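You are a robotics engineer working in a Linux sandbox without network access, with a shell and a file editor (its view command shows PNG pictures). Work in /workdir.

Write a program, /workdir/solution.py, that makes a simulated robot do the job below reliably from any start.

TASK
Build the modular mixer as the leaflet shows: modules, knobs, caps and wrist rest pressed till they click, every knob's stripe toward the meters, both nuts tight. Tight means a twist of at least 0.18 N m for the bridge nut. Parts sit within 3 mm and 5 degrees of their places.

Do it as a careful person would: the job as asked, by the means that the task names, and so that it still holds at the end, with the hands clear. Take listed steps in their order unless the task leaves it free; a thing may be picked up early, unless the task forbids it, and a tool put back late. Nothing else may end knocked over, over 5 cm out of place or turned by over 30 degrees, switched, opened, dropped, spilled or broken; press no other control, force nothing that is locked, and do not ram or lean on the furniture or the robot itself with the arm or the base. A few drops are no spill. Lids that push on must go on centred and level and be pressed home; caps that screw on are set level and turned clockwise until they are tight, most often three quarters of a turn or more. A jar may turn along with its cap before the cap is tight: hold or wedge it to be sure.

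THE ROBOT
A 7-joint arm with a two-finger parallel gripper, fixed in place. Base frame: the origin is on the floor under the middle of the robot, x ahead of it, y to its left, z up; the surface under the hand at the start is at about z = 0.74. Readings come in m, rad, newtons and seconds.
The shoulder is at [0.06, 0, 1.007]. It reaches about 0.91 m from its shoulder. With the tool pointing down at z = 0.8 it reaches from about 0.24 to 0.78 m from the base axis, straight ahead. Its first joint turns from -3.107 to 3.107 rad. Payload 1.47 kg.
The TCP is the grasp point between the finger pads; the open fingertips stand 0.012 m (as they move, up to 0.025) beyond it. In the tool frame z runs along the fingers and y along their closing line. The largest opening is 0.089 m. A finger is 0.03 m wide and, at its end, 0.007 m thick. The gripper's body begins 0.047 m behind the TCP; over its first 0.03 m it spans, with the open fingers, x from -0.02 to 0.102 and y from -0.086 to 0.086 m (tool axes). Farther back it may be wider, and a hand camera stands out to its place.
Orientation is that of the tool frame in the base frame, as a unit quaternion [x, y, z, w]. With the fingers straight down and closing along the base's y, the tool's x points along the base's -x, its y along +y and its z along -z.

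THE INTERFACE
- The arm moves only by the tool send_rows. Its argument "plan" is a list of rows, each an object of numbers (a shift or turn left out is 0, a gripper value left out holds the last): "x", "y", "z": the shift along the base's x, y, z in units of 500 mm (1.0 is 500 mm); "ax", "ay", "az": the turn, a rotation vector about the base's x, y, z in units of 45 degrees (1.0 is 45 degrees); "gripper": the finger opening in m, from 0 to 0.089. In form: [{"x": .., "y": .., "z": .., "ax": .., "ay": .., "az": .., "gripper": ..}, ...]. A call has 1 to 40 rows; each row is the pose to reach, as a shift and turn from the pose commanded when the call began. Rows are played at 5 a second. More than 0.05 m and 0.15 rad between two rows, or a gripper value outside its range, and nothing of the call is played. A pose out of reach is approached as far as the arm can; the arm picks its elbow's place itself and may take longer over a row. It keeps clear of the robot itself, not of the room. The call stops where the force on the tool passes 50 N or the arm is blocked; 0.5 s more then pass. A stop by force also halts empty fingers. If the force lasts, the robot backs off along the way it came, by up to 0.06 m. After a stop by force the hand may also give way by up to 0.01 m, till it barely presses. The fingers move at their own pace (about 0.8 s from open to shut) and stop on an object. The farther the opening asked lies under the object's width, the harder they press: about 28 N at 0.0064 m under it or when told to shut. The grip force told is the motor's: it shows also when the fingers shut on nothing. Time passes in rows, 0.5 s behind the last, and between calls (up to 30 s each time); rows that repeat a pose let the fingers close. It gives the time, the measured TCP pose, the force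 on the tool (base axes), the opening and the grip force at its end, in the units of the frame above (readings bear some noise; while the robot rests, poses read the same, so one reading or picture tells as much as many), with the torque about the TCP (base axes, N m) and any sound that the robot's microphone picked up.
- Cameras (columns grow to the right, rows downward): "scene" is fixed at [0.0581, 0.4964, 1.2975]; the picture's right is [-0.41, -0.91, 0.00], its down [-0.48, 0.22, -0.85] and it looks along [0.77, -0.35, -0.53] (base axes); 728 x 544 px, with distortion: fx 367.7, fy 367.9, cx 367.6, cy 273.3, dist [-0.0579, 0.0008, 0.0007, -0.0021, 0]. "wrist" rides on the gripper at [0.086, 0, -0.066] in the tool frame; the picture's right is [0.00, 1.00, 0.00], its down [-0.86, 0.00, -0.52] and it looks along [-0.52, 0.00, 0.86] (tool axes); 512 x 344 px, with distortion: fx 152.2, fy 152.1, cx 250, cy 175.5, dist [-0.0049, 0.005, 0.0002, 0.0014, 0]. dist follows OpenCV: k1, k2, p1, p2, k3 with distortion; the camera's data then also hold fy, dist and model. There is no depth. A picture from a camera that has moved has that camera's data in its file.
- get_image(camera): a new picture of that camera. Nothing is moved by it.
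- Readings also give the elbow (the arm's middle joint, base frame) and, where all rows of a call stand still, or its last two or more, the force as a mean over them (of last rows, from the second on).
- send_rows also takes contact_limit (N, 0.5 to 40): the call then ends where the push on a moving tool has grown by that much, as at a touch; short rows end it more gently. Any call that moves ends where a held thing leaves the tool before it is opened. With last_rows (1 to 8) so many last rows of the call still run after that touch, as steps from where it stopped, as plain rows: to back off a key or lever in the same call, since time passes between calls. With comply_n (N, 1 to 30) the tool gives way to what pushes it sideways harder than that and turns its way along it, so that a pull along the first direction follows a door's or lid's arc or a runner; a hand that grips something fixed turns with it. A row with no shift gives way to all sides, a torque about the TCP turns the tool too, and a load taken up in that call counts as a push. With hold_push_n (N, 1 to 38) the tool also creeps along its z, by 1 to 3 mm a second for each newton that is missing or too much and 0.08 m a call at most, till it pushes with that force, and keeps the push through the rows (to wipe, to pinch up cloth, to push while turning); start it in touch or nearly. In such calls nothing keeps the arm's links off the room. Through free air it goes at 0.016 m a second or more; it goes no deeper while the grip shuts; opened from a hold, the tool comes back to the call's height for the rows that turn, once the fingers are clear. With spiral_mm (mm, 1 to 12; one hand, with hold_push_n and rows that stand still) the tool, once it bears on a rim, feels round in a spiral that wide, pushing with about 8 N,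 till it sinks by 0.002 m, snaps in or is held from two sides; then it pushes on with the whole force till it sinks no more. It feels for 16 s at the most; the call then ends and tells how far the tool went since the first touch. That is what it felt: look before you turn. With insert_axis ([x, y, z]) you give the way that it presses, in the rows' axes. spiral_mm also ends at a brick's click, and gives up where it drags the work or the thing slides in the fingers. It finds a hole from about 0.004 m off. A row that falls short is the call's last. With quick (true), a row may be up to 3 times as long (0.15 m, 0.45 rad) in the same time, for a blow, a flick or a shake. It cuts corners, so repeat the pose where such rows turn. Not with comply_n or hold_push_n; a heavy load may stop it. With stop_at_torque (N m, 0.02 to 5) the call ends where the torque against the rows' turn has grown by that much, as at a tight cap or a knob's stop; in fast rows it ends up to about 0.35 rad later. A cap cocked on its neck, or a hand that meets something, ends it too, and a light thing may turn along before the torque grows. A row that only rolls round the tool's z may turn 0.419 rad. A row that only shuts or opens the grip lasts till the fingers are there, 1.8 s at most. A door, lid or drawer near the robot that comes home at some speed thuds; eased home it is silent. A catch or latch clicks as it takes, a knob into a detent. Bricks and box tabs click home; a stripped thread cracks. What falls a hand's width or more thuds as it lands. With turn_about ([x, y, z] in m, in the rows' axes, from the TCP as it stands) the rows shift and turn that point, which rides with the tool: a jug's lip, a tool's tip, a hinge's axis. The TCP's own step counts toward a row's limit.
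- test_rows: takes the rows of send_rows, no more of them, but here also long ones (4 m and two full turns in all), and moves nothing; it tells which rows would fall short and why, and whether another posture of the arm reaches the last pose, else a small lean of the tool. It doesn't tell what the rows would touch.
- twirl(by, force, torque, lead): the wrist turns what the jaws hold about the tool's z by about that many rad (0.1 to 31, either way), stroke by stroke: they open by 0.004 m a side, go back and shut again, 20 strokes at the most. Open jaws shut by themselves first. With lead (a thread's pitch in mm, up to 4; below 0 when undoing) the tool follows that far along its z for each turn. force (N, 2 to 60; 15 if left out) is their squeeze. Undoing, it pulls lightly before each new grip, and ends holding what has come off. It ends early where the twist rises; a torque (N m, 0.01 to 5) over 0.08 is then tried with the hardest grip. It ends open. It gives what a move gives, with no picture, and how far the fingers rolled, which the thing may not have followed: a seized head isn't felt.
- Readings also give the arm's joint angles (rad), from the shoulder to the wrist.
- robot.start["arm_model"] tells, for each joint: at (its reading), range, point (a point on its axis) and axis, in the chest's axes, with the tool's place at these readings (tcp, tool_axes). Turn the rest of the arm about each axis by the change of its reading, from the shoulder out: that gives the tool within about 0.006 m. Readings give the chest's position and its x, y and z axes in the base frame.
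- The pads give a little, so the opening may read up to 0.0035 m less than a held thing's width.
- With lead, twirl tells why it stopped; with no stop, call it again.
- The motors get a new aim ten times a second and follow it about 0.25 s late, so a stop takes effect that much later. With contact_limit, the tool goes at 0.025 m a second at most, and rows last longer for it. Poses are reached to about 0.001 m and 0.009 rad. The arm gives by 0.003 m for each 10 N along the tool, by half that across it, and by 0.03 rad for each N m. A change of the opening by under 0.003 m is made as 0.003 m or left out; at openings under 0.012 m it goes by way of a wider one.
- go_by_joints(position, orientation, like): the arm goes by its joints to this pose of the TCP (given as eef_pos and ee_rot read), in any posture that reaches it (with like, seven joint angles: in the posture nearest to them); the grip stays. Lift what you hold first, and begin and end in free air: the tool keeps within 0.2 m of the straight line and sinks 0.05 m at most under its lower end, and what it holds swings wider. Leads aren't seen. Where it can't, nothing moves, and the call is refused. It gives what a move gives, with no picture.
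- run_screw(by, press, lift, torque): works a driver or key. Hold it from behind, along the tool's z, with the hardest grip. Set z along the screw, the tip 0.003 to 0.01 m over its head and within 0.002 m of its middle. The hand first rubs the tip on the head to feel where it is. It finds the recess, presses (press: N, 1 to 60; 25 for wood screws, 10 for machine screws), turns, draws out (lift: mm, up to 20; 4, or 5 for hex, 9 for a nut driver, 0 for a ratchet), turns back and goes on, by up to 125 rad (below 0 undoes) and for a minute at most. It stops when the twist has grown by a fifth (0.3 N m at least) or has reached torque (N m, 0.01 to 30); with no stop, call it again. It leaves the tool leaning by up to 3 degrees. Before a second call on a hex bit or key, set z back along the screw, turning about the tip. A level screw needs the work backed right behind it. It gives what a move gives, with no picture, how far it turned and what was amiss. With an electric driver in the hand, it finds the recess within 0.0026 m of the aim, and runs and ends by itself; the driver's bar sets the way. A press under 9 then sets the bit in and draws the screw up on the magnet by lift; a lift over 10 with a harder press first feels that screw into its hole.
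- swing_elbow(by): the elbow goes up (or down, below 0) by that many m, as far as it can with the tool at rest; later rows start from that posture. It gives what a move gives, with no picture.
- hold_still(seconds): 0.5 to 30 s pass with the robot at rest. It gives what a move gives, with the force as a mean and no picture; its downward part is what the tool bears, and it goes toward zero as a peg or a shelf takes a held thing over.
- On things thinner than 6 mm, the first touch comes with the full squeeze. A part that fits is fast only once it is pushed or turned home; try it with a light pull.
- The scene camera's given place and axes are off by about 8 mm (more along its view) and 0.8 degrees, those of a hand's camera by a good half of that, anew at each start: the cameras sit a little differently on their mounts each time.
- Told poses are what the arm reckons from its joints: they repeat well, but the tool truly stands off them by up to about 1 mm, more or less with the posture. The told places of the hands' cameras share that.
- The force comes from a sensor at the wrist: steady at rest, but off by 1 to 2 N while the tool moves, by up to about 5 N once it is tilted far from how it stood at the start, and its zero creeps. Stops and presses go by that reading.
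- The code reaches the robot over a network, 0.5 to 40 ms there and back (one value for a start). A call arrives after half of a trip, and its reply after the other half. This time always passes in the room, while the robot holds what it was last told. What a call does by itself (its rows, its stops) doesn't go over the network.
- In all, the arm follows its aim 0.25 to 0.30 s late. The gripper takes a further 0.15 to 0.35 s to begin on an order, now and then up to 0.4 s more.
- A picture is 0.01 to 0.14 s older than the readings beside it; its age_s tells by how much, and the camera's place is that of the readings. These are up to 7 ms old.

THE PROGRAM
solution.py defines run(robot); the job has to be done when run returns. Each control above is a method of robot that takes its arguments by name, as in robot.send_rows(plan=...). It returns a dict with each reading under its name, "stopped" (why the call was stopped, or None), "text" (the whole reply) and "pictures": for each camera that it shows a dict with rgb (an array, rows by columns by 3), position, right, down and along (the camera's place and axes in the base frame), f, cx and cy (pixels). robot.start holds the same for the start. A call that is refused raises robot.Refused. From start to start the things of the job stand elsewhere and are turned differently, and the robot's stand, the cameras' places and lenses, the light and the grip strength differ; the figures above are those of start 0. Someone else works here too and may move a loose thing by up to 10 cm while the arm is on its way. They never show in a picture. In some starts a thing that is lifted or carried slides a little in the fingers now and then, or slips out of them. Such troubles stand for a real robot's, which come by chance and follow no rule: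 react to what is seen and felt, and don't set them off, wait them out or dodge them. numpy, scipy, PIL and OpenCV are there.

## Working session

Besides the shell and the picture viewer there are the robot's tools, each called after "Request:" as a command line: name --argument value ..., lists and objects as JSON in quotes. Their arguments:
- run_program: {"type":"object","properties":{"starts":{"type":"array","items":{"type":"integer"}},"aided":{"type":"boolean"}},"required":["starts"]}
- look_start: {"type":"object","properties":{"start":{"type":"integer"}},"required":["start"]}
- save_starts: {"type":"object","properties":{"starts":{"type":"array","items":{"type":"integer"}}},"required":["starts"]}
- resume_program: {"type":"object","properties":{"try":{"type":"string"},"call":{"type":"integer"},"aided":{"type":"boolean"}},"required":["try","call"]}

Start 0 reads:
time_s: 0.0
eef_pos: [0.4469, 0.2918, 0.9942]
ee_rot: [-0.001, 1.0, 0.0, 0.0]
wrist_force: [0.0, 0.0, 0.0]
ft_torque: [0.0, 0.0, 0.0]
width: 0.0888
finger_force: 0.1
joint angles: [0.564, 0.033, 0.084, 1.923, -0.003, 1.185, -2.494]
elbow: [0.1103, 0.037, 1.298]
chest position: [-0.0001, 0.0, 1.0069]
chest axes: [[1.0, -0.0002, 0.0], [0.0002, 1.0, 0.0], [0.0, 0.0, 1.0]]
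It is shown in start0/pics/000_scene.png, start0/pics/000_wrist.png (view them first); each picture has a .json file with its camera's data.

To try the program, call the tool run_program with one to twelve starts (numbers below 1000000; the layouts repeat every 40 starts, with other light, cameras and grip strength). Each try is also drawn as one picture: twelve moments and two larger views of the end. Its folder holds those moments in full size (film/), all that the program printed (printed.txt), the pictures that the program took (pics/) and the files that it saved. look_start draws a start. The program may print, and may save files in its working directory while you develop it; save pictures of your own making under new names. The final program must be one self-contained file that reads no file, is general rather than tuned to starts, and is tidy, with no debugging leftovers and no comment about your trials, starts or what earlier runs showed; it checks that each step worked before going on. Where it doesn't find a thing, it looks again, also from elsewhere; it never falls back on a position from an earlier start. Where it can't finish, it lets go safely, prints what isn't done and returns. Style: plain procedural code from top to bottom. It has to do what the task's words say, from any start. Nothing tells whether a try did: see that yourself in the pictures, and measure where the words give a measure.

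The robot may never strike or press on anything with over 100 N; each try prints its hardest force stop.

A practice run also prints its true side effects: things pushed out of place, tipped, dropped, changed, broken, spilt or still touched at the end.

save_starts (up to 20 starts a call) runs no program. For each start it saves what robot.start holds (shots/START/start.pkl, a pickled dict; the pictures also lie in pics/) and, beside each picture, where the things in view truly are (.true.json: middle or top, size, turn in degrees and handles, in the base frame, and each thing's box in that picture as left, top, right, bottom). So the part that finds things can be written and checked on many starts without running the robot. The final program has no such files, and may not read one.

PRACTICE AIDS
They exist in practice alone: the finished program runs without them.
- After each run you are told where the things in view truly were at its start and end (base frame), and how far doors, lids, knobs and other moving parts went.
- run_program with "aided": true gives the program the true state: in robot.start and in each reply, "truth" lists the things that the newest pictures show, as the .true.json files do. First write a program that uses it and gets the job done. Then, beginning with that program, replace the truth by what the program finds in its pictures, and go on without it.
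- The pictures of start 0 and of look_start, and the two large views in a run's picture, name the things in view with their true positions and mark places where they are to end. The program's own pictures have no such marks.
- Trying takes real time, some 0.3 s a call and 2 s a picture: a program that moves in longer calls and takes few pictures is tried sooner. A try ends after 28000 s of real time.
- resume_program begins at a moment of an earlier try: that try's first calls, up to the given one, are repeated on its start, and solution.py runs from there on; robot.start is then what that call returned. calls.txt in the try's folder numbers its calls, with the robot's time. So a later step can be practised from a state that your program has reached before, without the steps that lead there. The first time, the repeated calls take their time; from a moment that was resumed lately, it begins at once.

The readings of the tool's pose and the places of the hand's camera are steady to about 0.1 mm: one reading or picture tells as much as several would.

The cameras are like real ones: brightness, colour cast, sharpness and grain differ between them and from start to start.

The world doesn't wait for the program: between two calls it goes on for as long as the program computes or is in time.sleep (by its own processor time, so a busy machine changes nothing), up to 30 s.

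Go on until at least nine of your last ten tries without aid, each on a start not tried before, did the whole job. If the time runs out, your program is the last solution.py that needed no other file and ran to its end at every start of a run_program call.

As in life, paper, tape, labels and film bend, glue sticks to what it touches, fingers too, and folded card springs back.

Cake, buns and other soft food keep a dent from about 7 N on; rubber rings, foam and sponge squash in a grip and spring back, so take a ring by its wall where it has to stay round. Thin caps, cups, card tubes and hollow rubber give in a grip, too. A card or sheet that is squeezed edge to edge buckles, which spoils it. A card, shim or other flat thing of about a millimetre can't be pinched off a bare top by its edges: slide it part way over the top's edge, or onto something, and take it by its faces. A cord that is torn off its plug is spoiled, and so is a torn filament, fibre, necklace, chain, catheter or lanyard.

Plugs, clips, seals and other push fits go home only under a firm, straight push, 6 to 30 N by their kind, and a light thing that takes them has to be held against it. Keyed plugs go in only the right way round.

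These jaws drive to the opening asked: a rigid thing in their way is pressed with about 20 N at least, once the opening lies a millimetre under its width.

```bash
cd /workdir; ls -laR . | head -50; cat start0/pics/*.json; nproc; free -g; python3 -c "import cv2, scipy, numpy, sys; print(cv2.__version__, scipy.__version__, numpy.__version__, sys.version)"
```

```text
.:
total 16
drwxr-xr-x  4 agent agent 4096 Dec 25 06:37 .
drwxr-xr-x 22 root  root  4096 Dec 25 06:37 ..
drwxr-xr-x  2 agent agent 4096 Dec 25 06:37 pics
drwxr-xr-x  3 agent agent 4096 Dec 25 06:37 start0

./pics:
total 8
drwxr-xr-x 2 agent agent 4096 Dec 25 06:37 .
drwxr-xr-x 4 agent agent 4096 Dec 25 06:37 ..

./start0:
total 12
drwxr-xr-x 3 agent agent 4096 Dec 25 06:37 .
drwxr-xr-x 4 agent agent 4096 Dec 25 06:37 ..
drwxr-xr-x 2 agent agent 4096 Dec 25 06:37 pics

./start0/pics:
total 856
drwxr-xr-x 2 agent agent   4096 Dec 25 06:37 .
drwxr-xr-x 3 agent agent   4096 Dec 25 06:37 ..
-rw-r--r-- 1 agent agent    276 Jan  1  1970 000_scene.json
-rw-r--r-- 1 agent agent 579601 Jan  1  1970 000_scene.png
-rw-r--r-- 1 agent agent    271 Jan  1  1970 000_wrist.json
-rw-r--r-- 1 agent agent 275419 Jan  1  1970 000_wrist.png
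{"position": [0.0581, 0.4964, 1.2975], "right": [-0.4102, -0.912, 0.0], "down": [-0.4818, 0.2167, -0.849], "along": [0.7743, -0.3482, -0.5283], "f": 367.7, "cx": 367.6, "cy": 273.3, "fy": 367.9, "dist": [-0.0579, 0.0008, 0.0007, -0.0021, 0], "model": "radial", "age_s": 0.105}{"position": [0.3599, 0.2921, 1.06], "right": [0.0005, 1.0, -0.0001], "down": [0.8559, -0.0004, 0.5172], "along": [0.5172, -0.0004, -0.8559], "f": 152.2, "cx": 250.0, "cy": 175.5, "fy": 152.1, "dist": [-0.0049, 0.005, 0.0002, 0.0014, 0], "model": "radial", "age_s": 0.09}2
               total        used        free      shared  buff/cache   available
Mem:               3           0           3           0           0           3
Swap:              0           0           0
4.12.0 1.16.1 2.3.5 3.13.15 (main, Aug  5 2026, 12:25:43) [GCC 15.3.0]
```

View /workdir/start0/pics/000_scene.png

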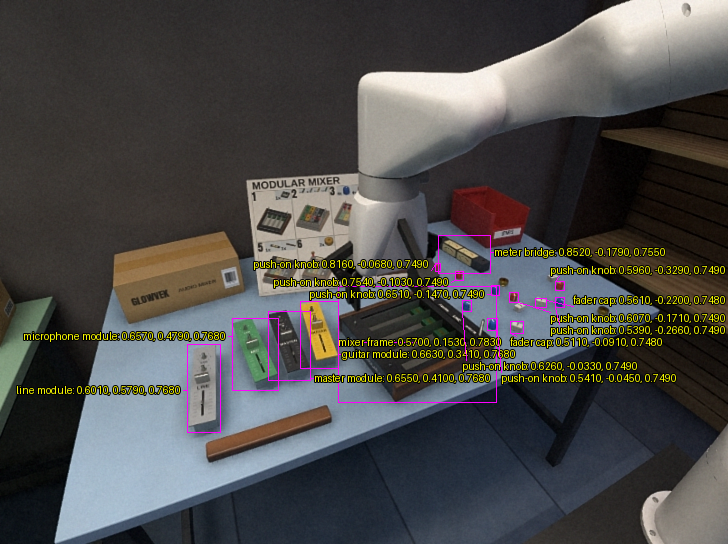

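View /workdir/start0/pics/000_wrist.png

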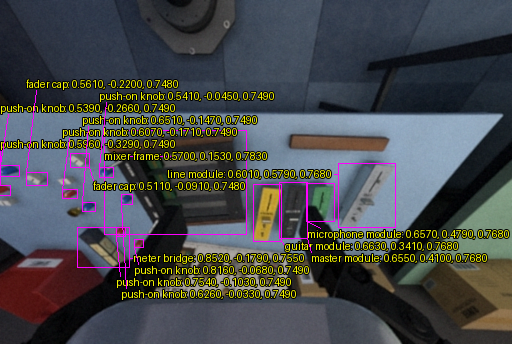

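Request:
save_starts --starts '[0,1,2,3,4,5,6,7,8,9,10,11,12,13,14,15,16,17,18,19]'

```text
shots/0: start.pkl, pics/000_scene.true.json, pics/000_wrist.true.json
shots/1: start.pkl, pics/000_scene.true.json, pics/000_wrist.true.json
shots/2: start.pkl, pics/000_scene.true.json, pics/000_wrist.true.json
shots/3: start.pkl, pics/000_scene.true.json, pics/000_wrist.true.json
shots/4: start.pkl, pics/000_scene.true.json, pics/000_wrist.true.json
shots/5: start.pkl, pics/000_scene.true.json, pics/000_wrist.true.json
shots/6: start.pkl, pics/000_scene.true.json, pics/000_wrist.true.json
shots/7: start.pkl, pics/000_scene.true.json, pics/000_wrist.true.json
shots/8: start.pkl, pics/000_scene.true.json, pics/000_wrist.true.json
shots/9: start.pkl, pics/000_scene.true.json, pics/000_wrist.true.json
shots/10: start.pkl, pics/000_scene.true.json, pics/000_wrist.true.json
shots/11: start.pkl, pics/000_scene.true.json, pics/000_wrist.true.json
shots/12: start.pkl, pics/000_scene.true.json, pics/000_wrist.true.json
shots/13: start.pkl, pics/000_scene.true.json, pics/000_wrist.true.json
shots/14: start.pkl, pics/000_scene.true.json, pics/000_wrist.true.json
shots/15: start.pkl, pics/000_scene.true.json, pics/000_wrist.true.json
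shots/16: start.pkl, pics/000_scene.true.json, pics/000_wrist.true.json
shots/17: start.pkl, pics/000_scene.true.json, pics/000_wrist.true.json
shots/18: start.pkl, pics/000_scene.true.json, pics/000_wrist.true.json
shots/19: start.pkl, pics/000_scene.true.json, pics/000_wrist.true.json
```

Request:
look_start --start 1

```text
time_s: 0.0
eef_pos: [0.4343, -0.2093, 1.0533]
ee_rot: [0.0, 1.0, 0.0, 0.0]
wrist_force: [0.0, 0.0, 0.0]
ft_torque: [0.0, 0.0, 0.0]
width: 0.0888
finger_force: 0.1
joint angles: [-0.691, -0.175, 0.166, 1.979, 0.03, 1.335, 2.608]
elbow: [0.0661, 0.0071, 1.3049]
chest position: [-0.0001, 0.0001, 1.0067]
chest axes: [[1.0, -0.0002, 0.0], [0.0002, 1.0, 0.0], [0.0, 0.0, 1.0]]
pictures: runs/002_start1/pics/000_scene.png, runs/002_start1/pics/000_wrist.png
```

```bash
cd /workdir; ls -R shots/0 runs; cat shots/0/pics/000_scene.true.json; echo; python3 -c "
import pickle
d=pickle.load(open('shots/0/start.pkl','rb'))
for k,v in d.items():
    if k=='pictures':
        for c,p in v.items(): print(c,{a:(b if a!='rgb' else b.shape) for a,b in p.items()})
    else: print(k,':',v)
"
```

```text
runs:
002_start1

runs/002_start1:
pics

runs/002_start1/pics:
000_scene.json
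000_scene.png
000_wrist.json
000_wrist.png

shots/0:
pics
start.pkl

shots/0/pics:
000_scene.json
000_scene.png
000_scene.true.json
000_wrist.json
000_wrist.png
000_wrist.true.json
{"time_s": 0.0, "things": [{"name": "mixer frame", "centre": [0.57, 0.153, 0.783], "size": [0.236, 0.249, 0.085], "yaw": -174.0, "tilt": 0, "foot_top_z": [0.74, 0.825], "box": [338, 286, 496, 402]}, {"name": "meter bridge", "centre": [0.852, -0.179, 0.755], "size": [0.208, 0.036, 0.03], "yaw": -172.0, "tilt": 0, "foot_top_z": [0.74, 0.77], "box": [438, 235, 490, 273]}, {"name": "microphone module", "centre": [0.657, 0.479, 0.768], "size": [0.043, 0.19, 0.057], "yaw": -85.0, "tilt": 0, "foot_top_z": [0.74, 0.797], "box": [232, 318, 278, 390]}, {"name": "guitar module", "centre": [0.663, 0.341, 0.768], "size": [0.043, 0.19, 0.057], "yaw": -96.0, "tilt": 0, "foot_top_z": [0.74, 0.797], "box": [300, 301, 338, 368]}, {"name": "line module", "centre": [0.601, 0.579, 0.768], "size": [0.043, 0.19, 0.057], "yaw": -95.0, "tilt": 0, "foot_top_z": [0.74, 0.797], "box": [187, 344, 220, 432]}, {"name": "master module", "centre": [0.655, 0.41, 0.768], "size": [0.043, 0.19, 0.057], "yaw": -90.0, "tilt": 0, "foot_top_z": [0.74, 0.797], "box": [268, 311, 310, 380]}, {"name": "push-on knob", "centre": [0.816, -0.068, 0.749], "size": [0.019, 0.019, 0.018], "yaw": -1.0, "tilt": 0, "foot_top_z": [0.74, 0.758], "box": [435, 263, 440, 271]}, {"name": "push-on knob", "centre": [0.596, -0.329, 0.749], "size": [0.019, 0.019, 0.018], "yaw": -43.0, "tilt": 0, "foot_top_z": [0.74, 0.758], "box": [555, 281, 564, 290]}, {"name": "push-on knob", "centre": [0.754, -0.103, 0.749], "size": [0.019, 0.019, 0.018], "yaw": -80.0, "tilt": 0, "foot_top_z": [0.74, 0.758], "box": [455, 271, 463, 280]}, {"name": "push-on knob", "centre":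 [0.607, -0.171, 0.749], "size": [0.019, 0.019, 0.018], "yaw": 56.0, "tilt": 0, "foot_top_z": [0.74, 0.758], "box": [509, 292, 518, 302]}, {"name": "push-on knob", "centre": [0.651, -0.147, 0.749], "size": [0.019, 0.019, 0.018], "yaw": -114.0, "tilt": 0, "foot_top_z": [0.74, 0.758], "box": [491, 285, 499, 295]}, {"name": "push-on knob", "centre": [0.539, -0.266, 0.749], "size": [0.019, 0.019, 0.018], "yaw": 93.0, "tilt": 0, "foot_top_z": [0.74, 0.758], "box": [555, 297, 564, 307]}, {"name": "push-on knob", "centre": [0.626, -0.033, 0.749], "size": [0.019, 0.019, 0.018], "yaw": 113.0, "tilt": 0, "foot_top_z": [0.74, 0.758], "box": [462, 300, 471, 311]}, {"name": "push-on knob", "centre": [0.541, -0.045, 0.749], "size": [0.019, 0.019, 0.018], "yaw": -104.0, "tilt": 0, "foot_top_z": [0.74, 0.758], "box": [487, 318, 497, 330]}, {"name": "fader cap", "centre": [0.511, -0.091, 0.748], "size": [0.016, 0.024, 0.016], "yaw": 123.0, "tilt": 0, "foot_top_z": [0.74, 0.756], "box": [510, 321, 523, 333]}, {"name": "fader cap", "centre": [0.561, -0.22, 0.748], "size": [0.016, 0.024, 0.016], "yaw": -50.0, "tilt": 0, "foot_top_z": [0.74, 0.756], "box": [535, 298, 546, 307]}]}
stopped : None
text : time_s: 0.0
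eef_pos: [0.4469, 0.2918, 0.9942]
ee_rot: [-0.001, 1.0, 0.0, 0.0]
wrist_force: [0.0, 0.0, 0.0]
ft_torque: [0.0, 0.0, 0.0]
width: 0.0888
finger_force: 0.1
joint angles: [0.564, 0.033, 0.084, 1.923, -0.003, 1.185, -2.494]
elbow: [0.1103, 0.037, 1.298]
chest position: [-0.0001, 0.0, 1.0069]
chest axes: [[1.0, -0.0002, 0.0], [0.0002, 1.0, 0.0], [0.0, 0.0, 1.0]]
time_s : 0.0
eef_pos : [0.4469, 0.2918, 0.9942]
ee_rot : [-0.001, 1.0, 0.0, 0.0]
wrist_force : [0.0, 0.0, 0.0]
ft_torque : [0.0, 0.0, 0.0]
width : 0.0888
finger_force : 0.1
joint angles : [0.564, 0.033, 0.084, 1.923, -0.003, 1.185, -2.494]
elbow : [0.1103, 0.037, 1.298]
chest position : [-0.0001, 0.0, 1.0069]
chest axes : [[1.0, -0.0002, 0.0], [0.0002, 1.0, 0.0], [0.0, 0.0, 1.0]]
scene {'position': array([0.0581, 0.4964, 1.2975]), 'right': array([-0.4102, -0.912 ,  0.    ]), 'down': array([-0.4818,  0.2167, -0.849 ]), 'along': array([ 0.7743, -0.3482, -0.5283]), 'f': 367.7, 'cx': 367.6, 'cy': 273.3, 'fy': 367.9, 'dist': array([-0.0579,  0.0008,  0.0007, -0.0021,  0.    ]), 'model': 'radial', 'age_s': 0.105, 'rgb': (544, 728, 3)}
wrist {'position': array([0.3599, 0.2921, 1.06  ]), 'right': array([ 5.e-04,  1.e+00, -1.e-04]), 'down': array([ 8.559e-01, -4.000e-04,  5.172e-01]), 'along': array([ 5.172e-01, -4.000e-04, -8.559e-01]), 'f': 152.2, 'cx': 250.0, 'cy': 175.5, 'fy': 152.1, 'dist': array([-0.0049,  0.005 ,  0.0002,  0.0014,  0.    ]), 'model': 'radial', 'age_s': 0.09, 'rgb': (344, 512, 3)}
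arm_model : {'at': [0.56426, 0.03368, 0.08378, 1.923, -0.00332, 1.18578, -2.49373], 'range': [[-3.05433, 3.05433], [-2.02458, 2.05949], [-3.05433, 3.05433], [-0.05236, 3.15905], [-3.05433, 3.05433], [-1.65806, 3.10669], [-3.05433, 3.05433]], 'point': [[0.06, 0.0, 0.0], [0.06, 0.0, 0.0], [0.0683, 0.0053, 0.2928], [0.1102, 0.0369, 0.2911], [0.3863, 0.2462, 0.234], [0.3863, 0.2462, 0.234], [0.4468, 0.2921, 0.137]], 'axis': [[0.0, 0.0, 1.0], [-0.5347, 0.845, 0.0], [0.0284, 0.018, 0.9994], [-0.6036, 0.7973, 0.0028], [0.7381, 0.5601, -0.3762], [-0.6045, 0.7966, -0.0002], [-0.0004, -0.0006, -1.0]], 'slides': [False, False, False, False, False, False, False], 'tcp': [0.4468, 0.292, -0.0128], 'tool_axes': [[-1.0, -0.0014, 0.0004], [-0.0014, 1.0, -0.0006], [-0.0004, -0.0006, -1.0]]}
```

View /workdir/runs/002_start1/pics/000_scene.png

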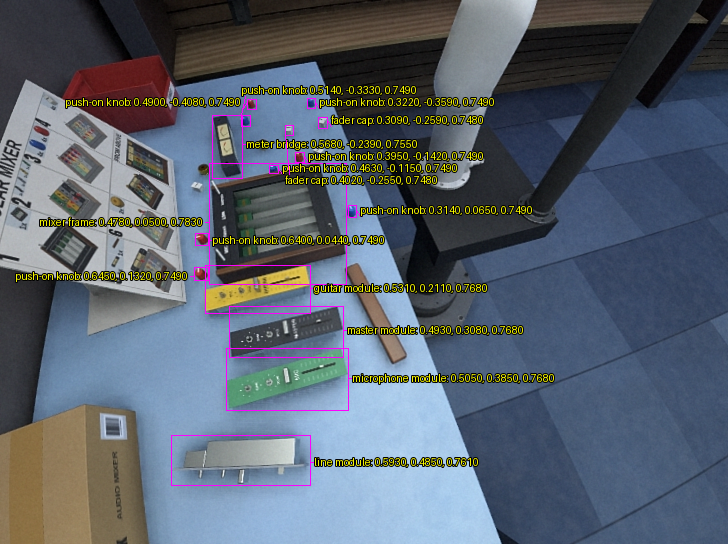

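Request:
save_starts --starts '[20,21,22,23,24,25,26,27,28,29,30,31,32,33,34,35,36,37,38,39]'

```text
shots/20: start.pkl, pics/000_scene.true.json, pics/000_wrist.true.json
shots/21: start.pkl, pics/000_scene.true.json, pics/000_wrist.true.json
shots/22: start.pkl, pics/000_scene.true.json, pics/000_wrist.true.json
shots/23: start.pkl, pics/000_scene.true.json, pics/000_wrist.true.json
shots/24: start.pkl, pics/000_scene.true.json, pics/000_wrist.true.json
shots/25: start.pkl, pics/000_scene.true.json, pics/000_wrist.true.json
shots/26: start.pkl, pics/000_scene.true.json, pics/000_wrist.true.json
shots/27: start.pkl, pics/000_scene.true.json, pics/000_wrist.true.json
shots/28: start.pkl, pics/000_scene.true.json, pics/000_wrist.true.json
shots/29: start.pkl, pics/000_scene.true.json, pics/000_wrist.true.json
shots/30: start.pkl, pics/000_scene.true.json, pics/000_wrist.true.json
shots/31: start.pkl, pics/000_scene.true.json, pics/000_wrist.true.json
shots/32: start.pkl, pics/000_scene.true.json, pics/000_wrist.true.json
shots/33: start.pkl, pics/000_scene.true.json, pics/000_wrist.true.json
shots/34: start.pkl, pics/000_scene.true.json, pics/000_wrist.true.json
shots/35: start.pkl, pics/000_scene.true.json, pics/000_wrist.true.json
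shots/36: start.pkl, pics/000_scene.true.json, pics/000_wrist.true.json
shots/37: start.pkl, pics/000_scene.true.json, pics/000_wrist.true.json
shots/38: start.pkl, pics/000_scene.true.json, pics/000_wrist.true.json
shots/39: start.pkl, pics/000_scene.true.json, pics/000_wrist.true.json
```

```bash
cd /workdir; mkdir -p v; python3 -c "
import json,pickle,numpy as np
for s in range(40):
    d=pickle.load(open(f'shots/{s}/start.pkl','rb'))
    T={}
    L=[]
    for c in ['scene','wrist']:
        for t in json.load(open(f'shots/{s}/pics/000_{c}.true.json'))['things']:
            T[(t['name'],tuple(t['centre']))]=t
    p=d['pictures']['scene']
    print('==',s,d['eef_pos'],'cam',p['position'],p['along'],p['f'],d['pictures']['wrist']['f'])
    for t in T.values():
        if 'knob' in t['name'] or 'cap' in t['name']:
            if t['tilt']!=0: print('   TILT',t['name'],t['centre'],t['tilt'])
            continue
        print('   ',t['name'],t['centre'],t['size'],t['yaw'],t['tilt'],t['foot_top_z'])
    print('   knobs',sum('knob' in t['name'] for t in T.values()),'caps',sum('cap' in t['name'] for t in T.values()))
" > v/all.txt; head -150 v/all.txt
```

```text
== 0 [0.4469, 0.2918, 0.9942] cam [0.0581 0.4964 1.2975] [ 0.7743 -0.3482 -0.5283] 367.7 152.2
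    mixer frame [0.57, 0.153, 0.783] [0.236, 0.249, 0.085] -174.0 0 [0.74, 0.825]
    meter bridge [0.852, -0.179, 0.755] [0.208, 0.036, 0.03] -172.0 0 [0.74, 0.77]
    microphone module [0.657, 0.479, 0.768] [0.043, 0.19, 0.057] -85.0 0 [0.74, 0.797]
    guitar module [0.663, 0.341, 0.768] [0.043, 0.19, 0.057] -96.0 0 [0.74, 0.797]
    line module [0.601, 0.579, 0.768] [0.043, 0.19, 0.057] -95.0 0 [0.74, 0.797]
    master module [0.655, 0.41, 0.768] [0.043, 0.19, 0.057] -90.0 0 [0.74, 0.797]
   knobs 8 caps 2
== 1 [0.4343, -0.2093, 1.0533] cam [0.3986 0.4951 1.2939] [-0.1347 -0.4637 -0.8757] 307.1 152.2
    mixer frame [0.478, 0.05, 0.783] [0.236, 0.249, 0.085] -90.0 0 [0.74, 0.825]
    meter bridge [0.568, -0.239, 0.755] [0.208, 0.036, 0.03] -86.0 0 [0.74, 0.77]
    microphone module [0.505, 0.385, 0.768] [0.043, 0.19, 0.057] -90.0 0 [0.74, 0.797]
    guitar module [0.531, 0.211, 0.768] [0.043, 0.19, 0.057] -91.0 0 [0.74, 0.797]
    line module [0.593, 0.485, 0.761] [0.043, 0.19, 0.057] -103.0 87 [0.738, 0.784]
    master module [0.493, 0.308, 0.768] [0.043, 0.19, 0.057] -92.0 0 [0.74, 0.797]
   knobs 8 caps 2
== 2 [0.2611, -0.2553, 1.0791] cam [0.2249 0.4944 1.2957] [ 0.4709 -0.5308 -0.7046] 348.9 152.2
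    mixer frame [0.633, 0.045, 0.783] [0.236, 0.249, 0.085] -84.0 0 [0.74, 0.825]
    meter bridge [0.618, -0.423, 0.755] [0.208, 0.036, 0.03] 177.0 0 [0.74, 0.77]
    microphone module [0.622, 0.37, 0.768] [0.043, 0.19, 0.057] -89.0 0 [0.74, 0.797]
    guitar module [0.753, 0.23, 0.768] [0.043, 0.19, 0.057] -99.0 0 [0.74, 0.797]
    line module [0.677, 0.515, 0.761] [0.043, 0.19, 0.057] -54.0 87 [0.738, 0.784]
    master module [0.655, 0.31, 0.768] [0.043, 0.19, 0.057] -90.0 0 [0.74, 0.797]
   knobs 8 caps 2
== 3 [0.3944, -0.1758, 1.0912] cam [0.3976 0.4952 1.454 ] [-0.224  -0.4571 -0.8607] 331.9 152.2
    mixer frame [0.507, -0.057, 0.783] [0.236, 0.249, 0.085] -167.0 0 [0.74, 0.825]
    meter bridge [0.57, -0.33, 0.755] [0.208, 0.036, 0.03] -88.0 0 [0.74, 0.77]
    microphone module [0.51, 0.284, 0.768] [0.043, 0.19, 0.057] -81.0 0 [0.74, 0.797]
    guitar module [0.522, 0.141, 0.768] [0.043, 0.19, 0.057] -96.0 0 [0.74, 0.797]
    line module [0.567, 0.416, 0.761] [0.043, 0.19, 0.057] 100.0 87 [0.738, 0.784]
    master module [0.505, 0.21, 0.768] [0.043, 0.19, 0.057] -90.0 0 [0.74, 0.797]
   knobs 8 caps 2
== 4 [0.4672, 0.0081, 1.0447] cam [0.0527 0.6439 1.4549] [ 0.2563 -0.5741 -0.7776] 399.9 152.2
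    mixer frame [0.542, 0.113, 0.783] [0.236, 0.249, 0.085] -88.0 0 [0.74, 0.825]
    meter bridge [0.672, -0.237, 0.755] [0.208, 0.036, 0.03] -95.0 0 [0.74, 0.77]
    microphone module [0.618, 0.432, 0.768] [0.043, 0.19, 0.057] -93.0 0 [0.74, 0.797]
    guitar module [0.567, 0.286, 0.768] [0.043, 0.19, 0.057] -85.0 0 [0.74, 0.797]
    line module [0.504, 0.569, 0.761] [0.043, 0.19, 0.057] 70.0 87 [0.738, 0.784]
    master module [0.577, 0.36, 0.768] [0.043, 0.19, 0.057] -94.0 0 [0.74, 0.797]
   knobs 8 caps 2
== 5 [0.4308, -0.1479, 1.0879] cam [0.0567 0.4979 1.4552] [ 0.6391 -0.2054 -0.7411] 339.8 152.2
    mixer frame [0.478, 0.0, 0.783] [0.236, 0.249, 0.085] -90.0 0 [0.74, 0.825]
    meter bridge [0.43, -0.346, 0.755] [0.208, 0.036, 0.03] -87.0 0 [0.74, 0.77]
    microphone module [0.595, 0.339, 0.761] [0.043, 0.19, 0.057] 92.0 87 [0.738, 0.784]
    guitar module [0.54, 0.179, 0.768] [0.043, 0.19, 0.057] -100.0 0 [0.74, 0.797]
    line module [0.585, 0.446, 0.761] [0.043, 0.19, 0.057] 98.0 87 [0.738, 0.784]
    master module [0.505, 0.26, 0.768] [0.043, 0.19, 0.057] -90.0 0 [0.74, 0.797]
   knobs 8 caps 2
== 6 [0.4039, 0.3492, 1.0305] cam [0.0563 0.6448 1.2965] [ 0.6052 -0.4929 -0.6252] 370.4 152.2
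    mixer frame [0.478, 0.0, 0.783] [0.236, 0.249, 0.085] -90.0 0 [0.74, 0.825]
    meter bridge [0.653, -0.315, 0.755] [0.208, 0.036, 0.03] -177.0 0 [0.74, 0.77]
    microphone module [0.565, 0.341, 0.768] [0.043, 0.19, 0.057] -95.0 0 [0.74, 0.797]
    guitar module [0.472, 0.183, 0.761] [0.043, 0.19, 0.057] -98.0 87 [0.738, 0.784]
    line module [0.511, 0.452, 0.761] [0.043, 0.19, 0.057] -101.0 87 [0.738, 0.784]
    master module [0.505, 0.26, 0.768] [0.043, 0.19, 0.057] -90.0 0 [0.74, 0.797]
   knobs 8 caps 2
== 7 [0.3059, -0.4114, 1.0678] cam [0.0566 0.6461 1.4559] [ 0.6314 -0.3803 -0.6758] 341.8 152.2
    mixer frame [0.548, -0.044, 0.783] [0.236, 0.249, 0.085] -101.0 0 [0.74, 0.825]
    meter bridge [0.56, -0.331, 0.755] [0.208, 0.036, 0.03] 10.0 0 [0.74, 0.77]
    microphone module [0.527, 0.359, 0.768] [0.043, 0.19, 0.057] -73.0 0 [0.74, 0.797]
    guitar module [0.592, 0.189, 0.768] [0.043, 0.19, 0.057] -93.0 0 [0.74, 0.797]
    line module [0.66, 0.496, 0.761] [0.043, 0.19, 0.057] 96.0 87 [0.738, 0.784]
    master module [0.565, 0.264, 0.768] [0.043, 0.19, 0.057] -85.0 0 [0.74, 0.797]
   knobs 8 caps 2
== 8 [0.4303, 0.1498, 1.0664] cam [ 0.4057 -0.4958  1.4554] [ 0.5513  0.4061 -0.7288] 332.3 152.2
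    mixer frame [0.584, 0.063, 0.783] [0.236, 0.249, 0.085] -88.0 0 [0.74, 0.825]
    meter bridge [0.583, -0.17, 0.755] [0.208, 0.036, 0.03] -171.0 0 [0.74, 0.77]
    microphone module [0.672, 0.464, 0.761] [0.043, 0.19, 0.057] 25.0 87 [0.738, 0.784]
    guitar module [0.585, 0.228, 0.768] [0.043, 0.19, 0.057] -90.0 0 [0.74, 0.797]
    line module [0.467, 0.491, 0.761] [0.043, 0.19, 0.057] 103.0 87 [0.738, 0.784]
    master module [0.535, 0.307, 0.768] [0.043, 0.19, 0.057] -86.0 0 [0.74, 0.797]
   knobs 8 caps 2
== 9 [0.4452, -0.2503, 1.0442] cam [0.2256 0.4981 1.4544] [ 0.5305 -0.1801 -0.8283] 321.2 152.2
    mixer frame [0.491, 0.107, 0.783] [0.236, 0.249, 0.085] 90.0 0 [0.74, 0.825]
    meter bridge [0.599, -0.155, 0.755] [0.208, 0.036, 0.03] -111.0 0 [0.74, 0.77]
    microphone module [0.592, 0.458, 0.761] [0.043, 0.19, 0.057] -82.0 87 [0.738, 0.784]
    guitar module [0.508, 0.276, 0.768] [0.043, 0.19, 0.057] -87.0 0 [0.74, 0.797]
    line module [0.428, 0.578, 0.761] [0.043, 0.19, 0.057] 120.0 87 [0.738, 0.784]
    master module [0.5, 0.361, 0.761] [0.043, 0.19, 0.057] 87.0 87 [0.738, 0.784]
   knobs 8 caps 2
== 10 [0.3106, -0.2741, 1.0938] cam [0.2235 0.4954 1.4542] [ 0.3384 -0.4315 -0.8362] 338.2 152.2
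    mixer frame [0.447, 0.016, 0.783] [0.236, 0.249, 0.085] -90.0 0 [0.74, 0.825]
    meter bridge [0.613, -0.254, 0.755] [0.208, 0.036, 0.03] -177.0 0 [0.74, 0.77]
    microphone module [0.472, 0.361, 0.768] [0.043, 0.19, 0.057] -89.0 0 [0.74, 0.797]
    guitar module [0.429, 0.174, 0.768] [0.043, 0.19, 0.057] -89.0 0 [0.74, 0.797]
    line module [0.433, 0.512, 0.761] [0.043, 0.19, 0.057] 28.0 87 [0.738, 0.784]
    master module [0.427, 0.272, 0.768] [0.043, 0.19, 0.057] -106.0 0 [0.74, 0.797]
   knobs 8 caps 2
== 11 [0.4429, -0.2805, 1.0381] cam [0.3983 0.4962 1.4534] [-0.1625 -0.3607 -0.9184] 307.1 152.2
    mixer frame [0.485, 0.121, 0.783] [0.236, 0.249, 0.085] -88.0 0 [0.74, 0.825]
    meter bridge [0.535, -0.192, 0.755] [0.208, 0.036, 0.03] -96.0 0 [0.74, 0.77]
    microphone module [0.576, 0.449, 0.761] [0.043, 0.19, 0.057] -99.0 87 [0.738, 0.784]
    guitar module [0.494, 0.283, 0.768] [0.043, 0.19, 0.057] -89.0 0 [0.74, 0.797]
    line module [0.502, 0.622, 0.761] [0.043, 0.19, 0.057] -135.0 87 [0.738, 0.784]
    master module [0.549, 0.362, 0.768] [0.043, 0.19, 0.057] -85.0 0 [0.74, 0.797]
   knobs 8 caps 2
== 12 [0.2504, -0.368, 1.0037] cam [ 0.4023 -0.6433  1.2952] [ 0.2137  0.6391 -0.7388] 354.7 152.2
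    mixer frame [0.486, -0.006, 0.783] [0.236, 0.249, 0.085] -93.0 0 [0.74, 0.825]
    meter bridge [0.613, -0.224, 0.755] [0.208, 0.036, 0.03] -10.0 0 [0.74, 0.77]
    microphone module [0.542, 0.342, 0.768] [0.043, 0.19, 0.057] -87.0 0 [0.74, 0.797]
    guitar module [0.485, 0.176, 0.768] [0.043, 0.19, 0.057] -79.0 0 [0.74, 0.797]
    line module [0.46, 0.516, 0.761] [0.043, 0.19, 0.057] -45.0 87 [0.738, 0.784]
    master module [0.666, 0.262, 0.761] [0.043, 0.19, 0.057] -91.0 87 [0.738, 0.784]
   knobs 8 caps 2
== 13 [0.3706, 0.128, 1.0926] cam [ 0.4024 -0.6424  1.4562] [ 0.2301  0.7247 -0.6495] 371.9 152.2
    mixer frame [0.623, 0.026, 0.783] [0.236, 0.249, 0.085] -90.0 0 [0.74, 0.825]
    meter bridge [0.779, -0.332, 0.755] [0.208, 0.036, 0.03] 18.0 0 [0.74, 0.77]
    microphone module [0.752, 0.414, 0.761] [0.043, 0.19, 0.057] -27.0 87 [0.738, 0.784]
    guitar module [0.638, 0.19, 0.768] [0.043, 0.19, 0.057] -93.0 0 [0.74, 0.797]
    line module [0.555, 0.404, 0.761] [0.043, 0.19, 0.057] -59.0 87 [0.738, 0.784]
    master module [0.545, 0.256, 0.768] [0.043, 0.19, 0.057] -91.0 0 [0.74, 0.797]
   knobs 8 caps 2
== 14 [0.4572, -0.118, 1.0169] cam [0.0555 0.6454 1.4554] [ 0.5262 -0.4394 -0.728 ] 329.9 152.2
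    mixer frame [0.467, -0.015, 0.783] [0.236, 0.249, 0.085] 8.0 0 [0.74, 0.825]
    meter bridge [0.639, -0.302, 0.755] [0.208, 0.036, 0.03] -96.0 0 [0.74, 0.77]
    microphone module [0.633, 0.363, 0.768] [0.043, 0.19, 0.057] -90.0 0 [0.74, 0.797]
    guitar module [0.564, 0.176, 0.768] [0.043, 0.19, 0.057] -86.0 0 [0.74, 0.797]
    line module [0.507, 0.536, 0.761] [0.043, 0.19, 0.057] 47.0 87 [0.738, 0.784]
    master module [0.569, 0.274, 0.761] [0.043, 0.19, 0.057] -86.0 87 [0.738, 0.784]
   knobs 8 caps 2
== 15 [0.4557, -0.0815, 1.0762] cam [0.222  0.4946 1.4543] [ 0.1973 -0.5151 -0.8341] 347.5 152.2
    mixer frame [0.529, 0.058, 0.783] [0.236, 0.249, 0.085] -88.0 0 [0.74, 0.825]
    meter bridge [0.697, -0.163, 0.755] [0.208, 0.036, 0.03] -91.0 0 [0.74, 0.77]
    microphone module [0.602, 0.379, 0.768] [0.043, 0.19, 0.057] -89.0 0 [0.74, 0.797]
    guitar module [0.531, 0.24, 0.768] [0.043, 0.19, 0.057] -92.0 0 [0.74, 0.797]
    line module [0.566, 0.516, 0.761] [0.043, 0.19, 0.057] -96.0 87 [0.738, 0.784]
    master module [0.627, 0.309, 0.761] [0.043, 0.19, 0.057] -91.0 87 [0.738, 0.784]
   knobs 8 caps 2
== 16 [0.4332, -0.0619, 1.0171] cam [0.056  0.4951 1.456 ] [ 0.58   -0.4687 -0.6662] 393.4 152.2
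    mixer frame [0.534, 0.036, 0.783] [0.236, 0.249, 0.085] 92.0 0 [0.74, 0.825]
    meter bridge [0.727, -0.313, 0.755] [0.208, 0.036, 0.03] -178.0 0 [0.74, 0.77]
    microphone module [0.577, 0.334, 0.768] [0.043, 0.19, 0.057] -83.0 0 [0.74, 0.797]
    guitar module [0.312, 0.026, 0.761] [0.043, 0.19, 0.057] 6.0 87 [0.738, 0.784]
    line module [0.553, 0.474, 0.761] [0.043, 0.19, 0.057] 73.0 87 [0.738, 0.784]
    master module [0.484, 0.222, 0.768] [0.043, 0.19, 0.057] -85.0 0 [0.74, 0.797]
   knobs 8 caps 2
== 17 [0.4717, 0.2503, 1.0144] cam [ 0.405  -0.4956  1.4549] [ 0.4749  0.414  -0.7766] 313.5 152.2
    mixer frame [0.528, 0.0, 0.783] [0.236, 0.249, 0.085] -90.0 0 [0.74, 0.825]
    meter bridge [0.633, -0.3, 0.755] [0.208, 0.036, 0.03] -92.0 0 [0.74, 0.77]
    microphone module [0.548, 0.341, 0.768] [0.043, 0.19, 0.057] -85.0 0 [0.74, 0.797]
    guitar module [0.565, 0.172, 0.761] [0.043, 0.19, 0.057] 95.0 87 [0.738, 0.784]
    line module [0.574, 0.466, 0.761] [0.043, 0.19, 0.057] 84.0 87 [0.738, 0.784]
    master module [0.555, 0.26, 0.768] [0.043, 0.19, 0.057] -90.0 0 [0.74, 0.797]
   knobs 8 caps 2
== 18 [0.3431, 0.3136, 1.0319] cam [ 0.052  -0.4922  1.2962] [ 0.1934  0.7413 -0.6427] 331.1 152.2
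    mixer frame [0.538, 0.098, 0.783] [0.236, 0.249, 0.085] -91.0 0 [0.74, 0.825]
    meter bridge [0.667, -0.145, 0.755] [0.208, 0.036, 0.03] -69.0 0 [0.74, 0.77]
    microphone module [0.633, 0.57, 0.761] [0.043, 0.19, 0.057] -167.0 87 [0.738, 0.784]
    guitar module [0.563, 0.267, 0.768] [0.043, 0.19, 0.057] -88.0 0 [0.74, 0.797]
    line module [0.512, 0.589, 0.761] [0.043, 0.19, 0.057] 165.0 87 [0.738, 0.784]
```

```bash
cd /workdir; python3 -c "
import cv2,numpy as np
for k in range(0,40,4):
    ims=[cv2.imread(f'shots/{s}/pics/000_scene.png') for s in range(k,k+4)]
    for i,im in enumerate(ims): cv2.putText(im,str(k+i),(10,30),0,1,(0,255,255),2)
    cv2.imwrite(f'v/m{k}.png',np.vstack([np.hstack(ims[:2]),np.hstack(ims[2:])]))
"
```

```text
(no output)
```

View /workdir/v/m0.png

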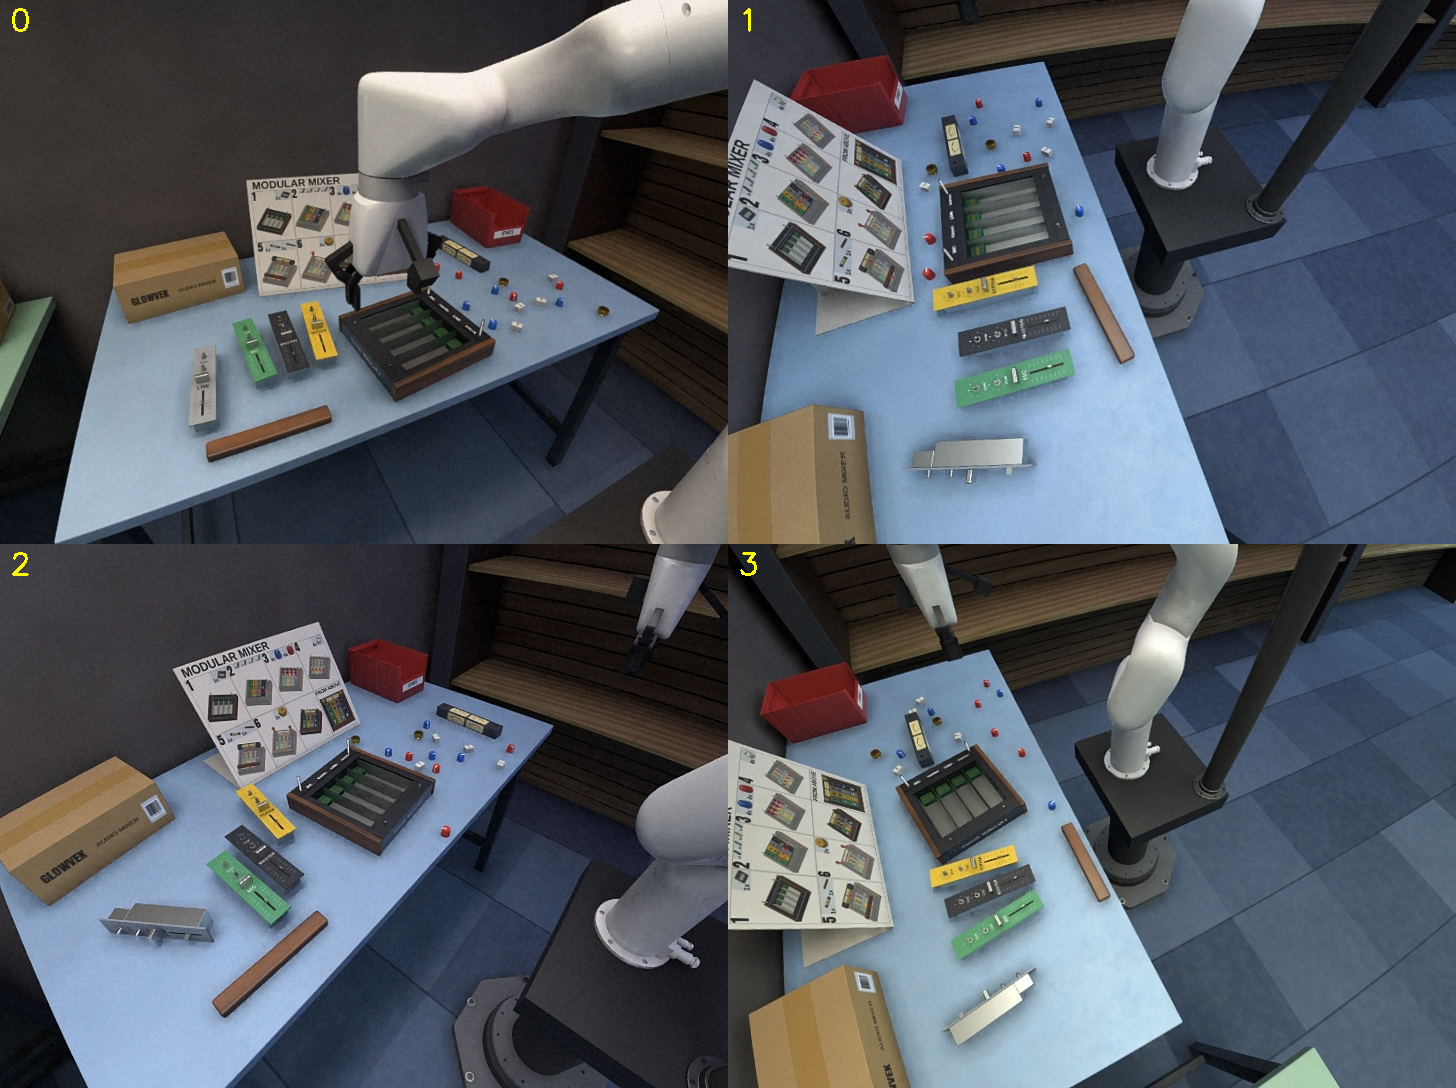

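```bash
cd /workdir; python3 -c "
import json,pickle,numpy as np
for s in range(40):
    T={}
    for c in ['scene','wrist']:
        for t in json.load(open(f'shots/{s}/pics/000_{c}.true.json'))['things']:
            T[(t['name'],tuple(t['centre']))]=t
    o=f'{s:2d} '
    for t in T.values():
        if 'knob' in t['name'] or 'cap' in t['name']:
            if t['tilt']!=0: o+=' TILT'+t['name']
            continue
        o+=' %s(%.2f,%.2f,%d%s)'%(t['name'][:3],t['centre'][0],t['centre'][1],t['yaw'],'*' if t['tilt'] else '')
    ks=np.array([t['centre'][:2] for t in T.values() if 'knob' in t['name'] or 'cap' in t['name']])
    print(o, 'rmax %.2f'%np.hypot(*ks.T).max(), 'rmin %.2f'%np.hypot(*ks.T).min())
"
```

```text
 0  mix(0.57,0.15,-174) met(0.85,-0.18,-172) mic(0.66,0.48,-85) gui(0.66,0.34,-96) lin(0.60,0.58,-95) mas(0.66,0.41,-90) rmax 0.82 rmin 0.52
 1  mix(0.48,0.05,-90) met(0.57,-0.24,-86) mic(0.51,0.39,-90) gui(0.53,0.21,-91) lin(0.59,0.48,-103*) mas(0.49,0.31,-92) rmax 0.66 rmin 0.32
 2  mix(0.63,0.04,-84) met(0.62,-0.42,177) mic(0.62,0.37,-89) gui(0.75,0.23,-99) lin(0.68,0.52,-54*) mas(0.66,0.31,-90) rmax 0.78 rmin 0.43
 3  mix(0.51,-0.06,-167) met(0.57,-0.33,-88) mic(0.51,0.28,-81) gui(0.52,0.14,-96) lin(0.57,0.42,100*) mas(0.51,0.21,-90) rmax 0.74 rmin 0.31
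 4  mix(0.54,0.11,-88) met(0.67,-0.24,-95) mic(0.62,0.43,-93) gui(0.57,0.29,-85) lin(0.50,0.57,70*) mas(0.58,0.36,-94) rmax 0.70 rmin 0.37
 5  mix(0.48,0.00,-90) met(0.43,-0.35,-87) mic(0.59,0.34,92*) gui(0.54,0.18,-100) lin(0.58,0.45,98*) mas(0.51,0.26,-90) rmax 0.75 rmin 0.32
 6  mix(0.48,0.00,-90) met(0.65,-0.32,-177) mic(0.56,0.34,-95) gui(0.47,0.18,-98*) lin(0.51,0.45,-101*) mas(0.51,0.26,-90) rmax 0.69 rmin 0.38
 7  mix(0.55,-0.04,-101) met(0.56,-0.33,10) mic(0.53,0.36,-73) gui(0.59,0.19,-93) lin(0.66,0.50,96*) mas(0.56,0.26,-85) rmax 0.76 rmin 0.35
 8  mix(0.58,0.06,-88) met(0.58,-0.17,-171) mic(0.67,0.46,25*) gui(0.58,0.23,-90) lin(0.47,0.49,103*) mas(0.54,0.31,-86) rmax 0.76 rmin 0.47
 9  mix(0.49,0.11,90) met(0.60,-0.15,-111) mic(0.59,0.46,-82*) gui(0.51,0.28,-87) lin(0.43,0.58,120*) mas(0.50,0.36,87*) rmax 0.65 rmin 0.32
10  mix(0.45,0.02,-90) met(0.61,-0.25,-177) mic(0.47,0.36,-89) gui(0.43,0.17,-89) lin(0.43,0.51,28*) mas(0.43,0.27,-106) rmax 0.62 rmin 0.25
11  mix(0.48,0.12,-88) met(0.54,-0.19,-96) mic(0.58,0.45,-99*) gui(0.49,0.28,-89) lin(0.50,0.62,-135*) mas(0.55,0.36,-85) rmax 0.74 rmin 0.33
12  mix(0.49,-0.01,-93) met(0.61,-0.22,-10) mic(0.54,0.34,-87) gui(0.48,0.18,-79) lin(0.46,0.52,-45*) mas(0.67,0.26,-91*) rmax 0.78 rmin 0.40
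13  mix(0.62,0.03,-90) met(0.78,-0.33,18) mic(0.75,0.41,-27*) gui(0.64,0.19,-93) lin(0.56,0.40,-59*) mas(0.55,0.26,-91) rmax 0.75 rmin 0.40
14  mix(0.47,-0.01,8) met(0.64,-0.30,-96) mic(0.63,0.36,-90) gui(0.56,0.18,-86) lin(0.51,0.54,47*) mas(0.57,0.27,-86*) rmax 0.75 rmin 0.50
15  mix(0.53,0.06,-88) met(0.70,-0.16,-91) mic(0.60,0.38,-89) gui(0.53,0.24,-92) lin(0.57,0.52,-96*) mas(0.63,0.31,-91*) rmax 0.79 rmin 0.36
16  mix(0.53,0.04,92) met(0.73,-0.31,-178) mic(0.58,0.33,-83) gui(0.31,0.03,6*) lin(0.55,0.47,73*) mas(0.48,0.22,-85) rmax 0.62 rmin 0.35
17  mix(0.53,0.00,-90) met(0.63,-0.30,-92) mic(0.55,0.34,-85) gui(0.56,0.17,95*) lin(0.57,0.47,84*) mas(0.56,0.26,-90) rmax 0.80 rmin 0.36
18  mix(0.54,0.10,-91) met(0.67,-0.14,-69) mic(0.63,0.57,-167*) gui(0.56,0.27,-88) lin(0.51,0.59,165*) mas(0.54,0.36,-85) rmax 0.71 rmin 0.36
19  mix(0.63,-0.01,6) met(0.60,-0.26,-93) mic(0.62,0.34,-89*) gui(0.62,0.20,90*) lin(0.58,0.53,-60*) mas(0.60,0.26,-89) rmax 0.84 rmin 0.46
20  mix(0.54,0.01,92) met(0.64,-0.28,7) mic(0.49,0.34,-94) gui(0.50,0.20,-87) lin(0.61,0.50,-24*) mas(0.49,0.26,-88) rmax 0.75 rmin 0.31
21  mix(0.47,0.01,-96) met(0.62,-0.32,74) mic(0.49,0.34,-88) gui(0.48,0.18,-86) lin(0.54,0.50,-127*) mas(0.48,0.26,-93) rmax 0.80 rmin 0.44
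22  mix(0.57,0.11,-99) met(0.71,-0.32,-92) mic(0.64,0.46,-102*) gui(0.56,0.29,-85) lin(0.49,0.62,-132*) mas(0.58,0.37,-86) rmax 0.69 rmin 0.43
23  mix(0.43,-0.05,-90) met(0.53,-0.37,-89) mic(0.43,0.28,-95) gui(0.38,0.13,96*) lin(0.54,0.45,135*) mas(0.47,0.21,-88) rmax 0.65 rmin 0.33
24  mix(0.47,0.01,-95) met(0.56,-0.40,74) mic(0.45,0.53,68*) gui(0.40,0.19,-92) lin(0.48,0.35,100*) mas(0.47,0.26,-91) rmax 0.71 rmin 0.29
25  mix(0.51,-0.00,180) met(0.70,-0.39,86) mic(0.66,0.33,-82) gui(0.58,0.18,77*) lin(0.66,0.43,-74) mas(0.60,0.26,-90) rmax 0.72 rmin 0.44
26  mix(0.50,0.05,91) met(0.58,-0.19,-91) mic(0.59,0.40,-90) gui(0.55,0.23,-92) lin(0.47,0.56,21*) mas(0.49,0.30,-92) rmax 0.70 rmin 0.31
27  mix(0.58,0.00,-90) met(0.65,-0.30,-79) mic(0.56,0.33,-92) gui(0.55,0.20,-90*) lin(0.71,0.48,6*) mas(0.60,0.27,-91) rmax 0.86 rmin 0.50
28  mix(0.58,0.01,-87) met(0.64,-0.29,-48) mic(0.60,0.33,-86) gui(0.60,0.18,-90) lin(0.56,0.52,-40*) mas(0.63,0.25,-90) rmax 0.79 rmin 0.40
29  mix(0.52,-0.06,-76) met(0.75,-0.39,37) mic(0.47,0.28,-86*) gui(0.45,0.13,-90) lin(0.58,0.38,-92) mas(0.56,0.20,-91) rmax 0.77 rmin 0.49
30  mix(0.42,0.16,-89) met(0.52,-0.13,-88) mic(0.47,0.49,90*) gui(0.44,0.34,-92) lin(0.35,0.67,178*) mas(0.46,0.41,-93) rmax 0.66 rmin 0.29
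31  mix(0.58,0.05,-90) met(0.66,-0.26,-94) mic(0.65,0.55,-117*) gui(0.51,0.24,-90*) lin(0.62,0.42,84*) mas(0.60,0.34,-89) rmax 0.76 rmin 0.40
32  mix(0.43,0.05,-90) met(0.55,-0.19,-91) mic(0.47,0.38,-87) gui(0.47,0.23,101*) lin(0.55,0.53,39*) mas(0.48,0.31,-92) rmax 0.55 rmin 0.25
33  mix(0.57,0.12,1) met(0.61,-0.16,-95) mic(0.52,0.50,89*) gui(0.55,0.34,-92) lin(0.58,0.63,-57*) mas(0.56,0.41,-90) rmax 0.71 rmin 0.37
34  mix(0.59,-0.01,-87) met(0.71,-0.38,97) mic(0.58,0.34,92*) gui(0.63,0.17,-100*) lin(0.62,0.48,-93*) mas(0.63,0.26,-91) rmax 0.74 rmin 0.41
35  mix(0.37,0.45,-45) met(0.63,0.32,-49) mic(0.12,0.67,-45) gui(0.22,0.56,-43) lin(0.04,0.79,-82*) mas(0.16,0.61,-44) rmax 0.80 rmin 0.47
36  mix(0.61,0.01,-93) met(0.66,-0.28,-87) mic(0.66,0.43,5*) gui(0.58,0.18,-88) lin(0.48,0.41,83*) mas(0.60,0.26,-90) rmax 0.75 rmin 0.46
37  mix(0.51,0.09,-174) met(0.68,-0.13,93) mic(0.64,0.43,-91) gui(0.59,0.27,-87) lin(0.66,0.54,-102*) mas(0.59,0.35,-89) rmax 0.74 rmin 0.39
38  mix(0.58,-0.05,-89) met(0.65,-0.34,69) mic(0.59,0.32,-77) gui(0.62,0.13,-94) lin(0.50,0.47,120*) mas(0.60,0.22,-93) rmax 0.85 rmin 0.41
39  mix(0.59,0.07,-91) met(0.66,-0.29,-88) mic(0.64,0.30,-88*) gui(0.60,0.23,-90) lin(0.56,0.41,112*) mas(0.53,0.59,-103*) rmax 0.85 rmin 0.44
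```

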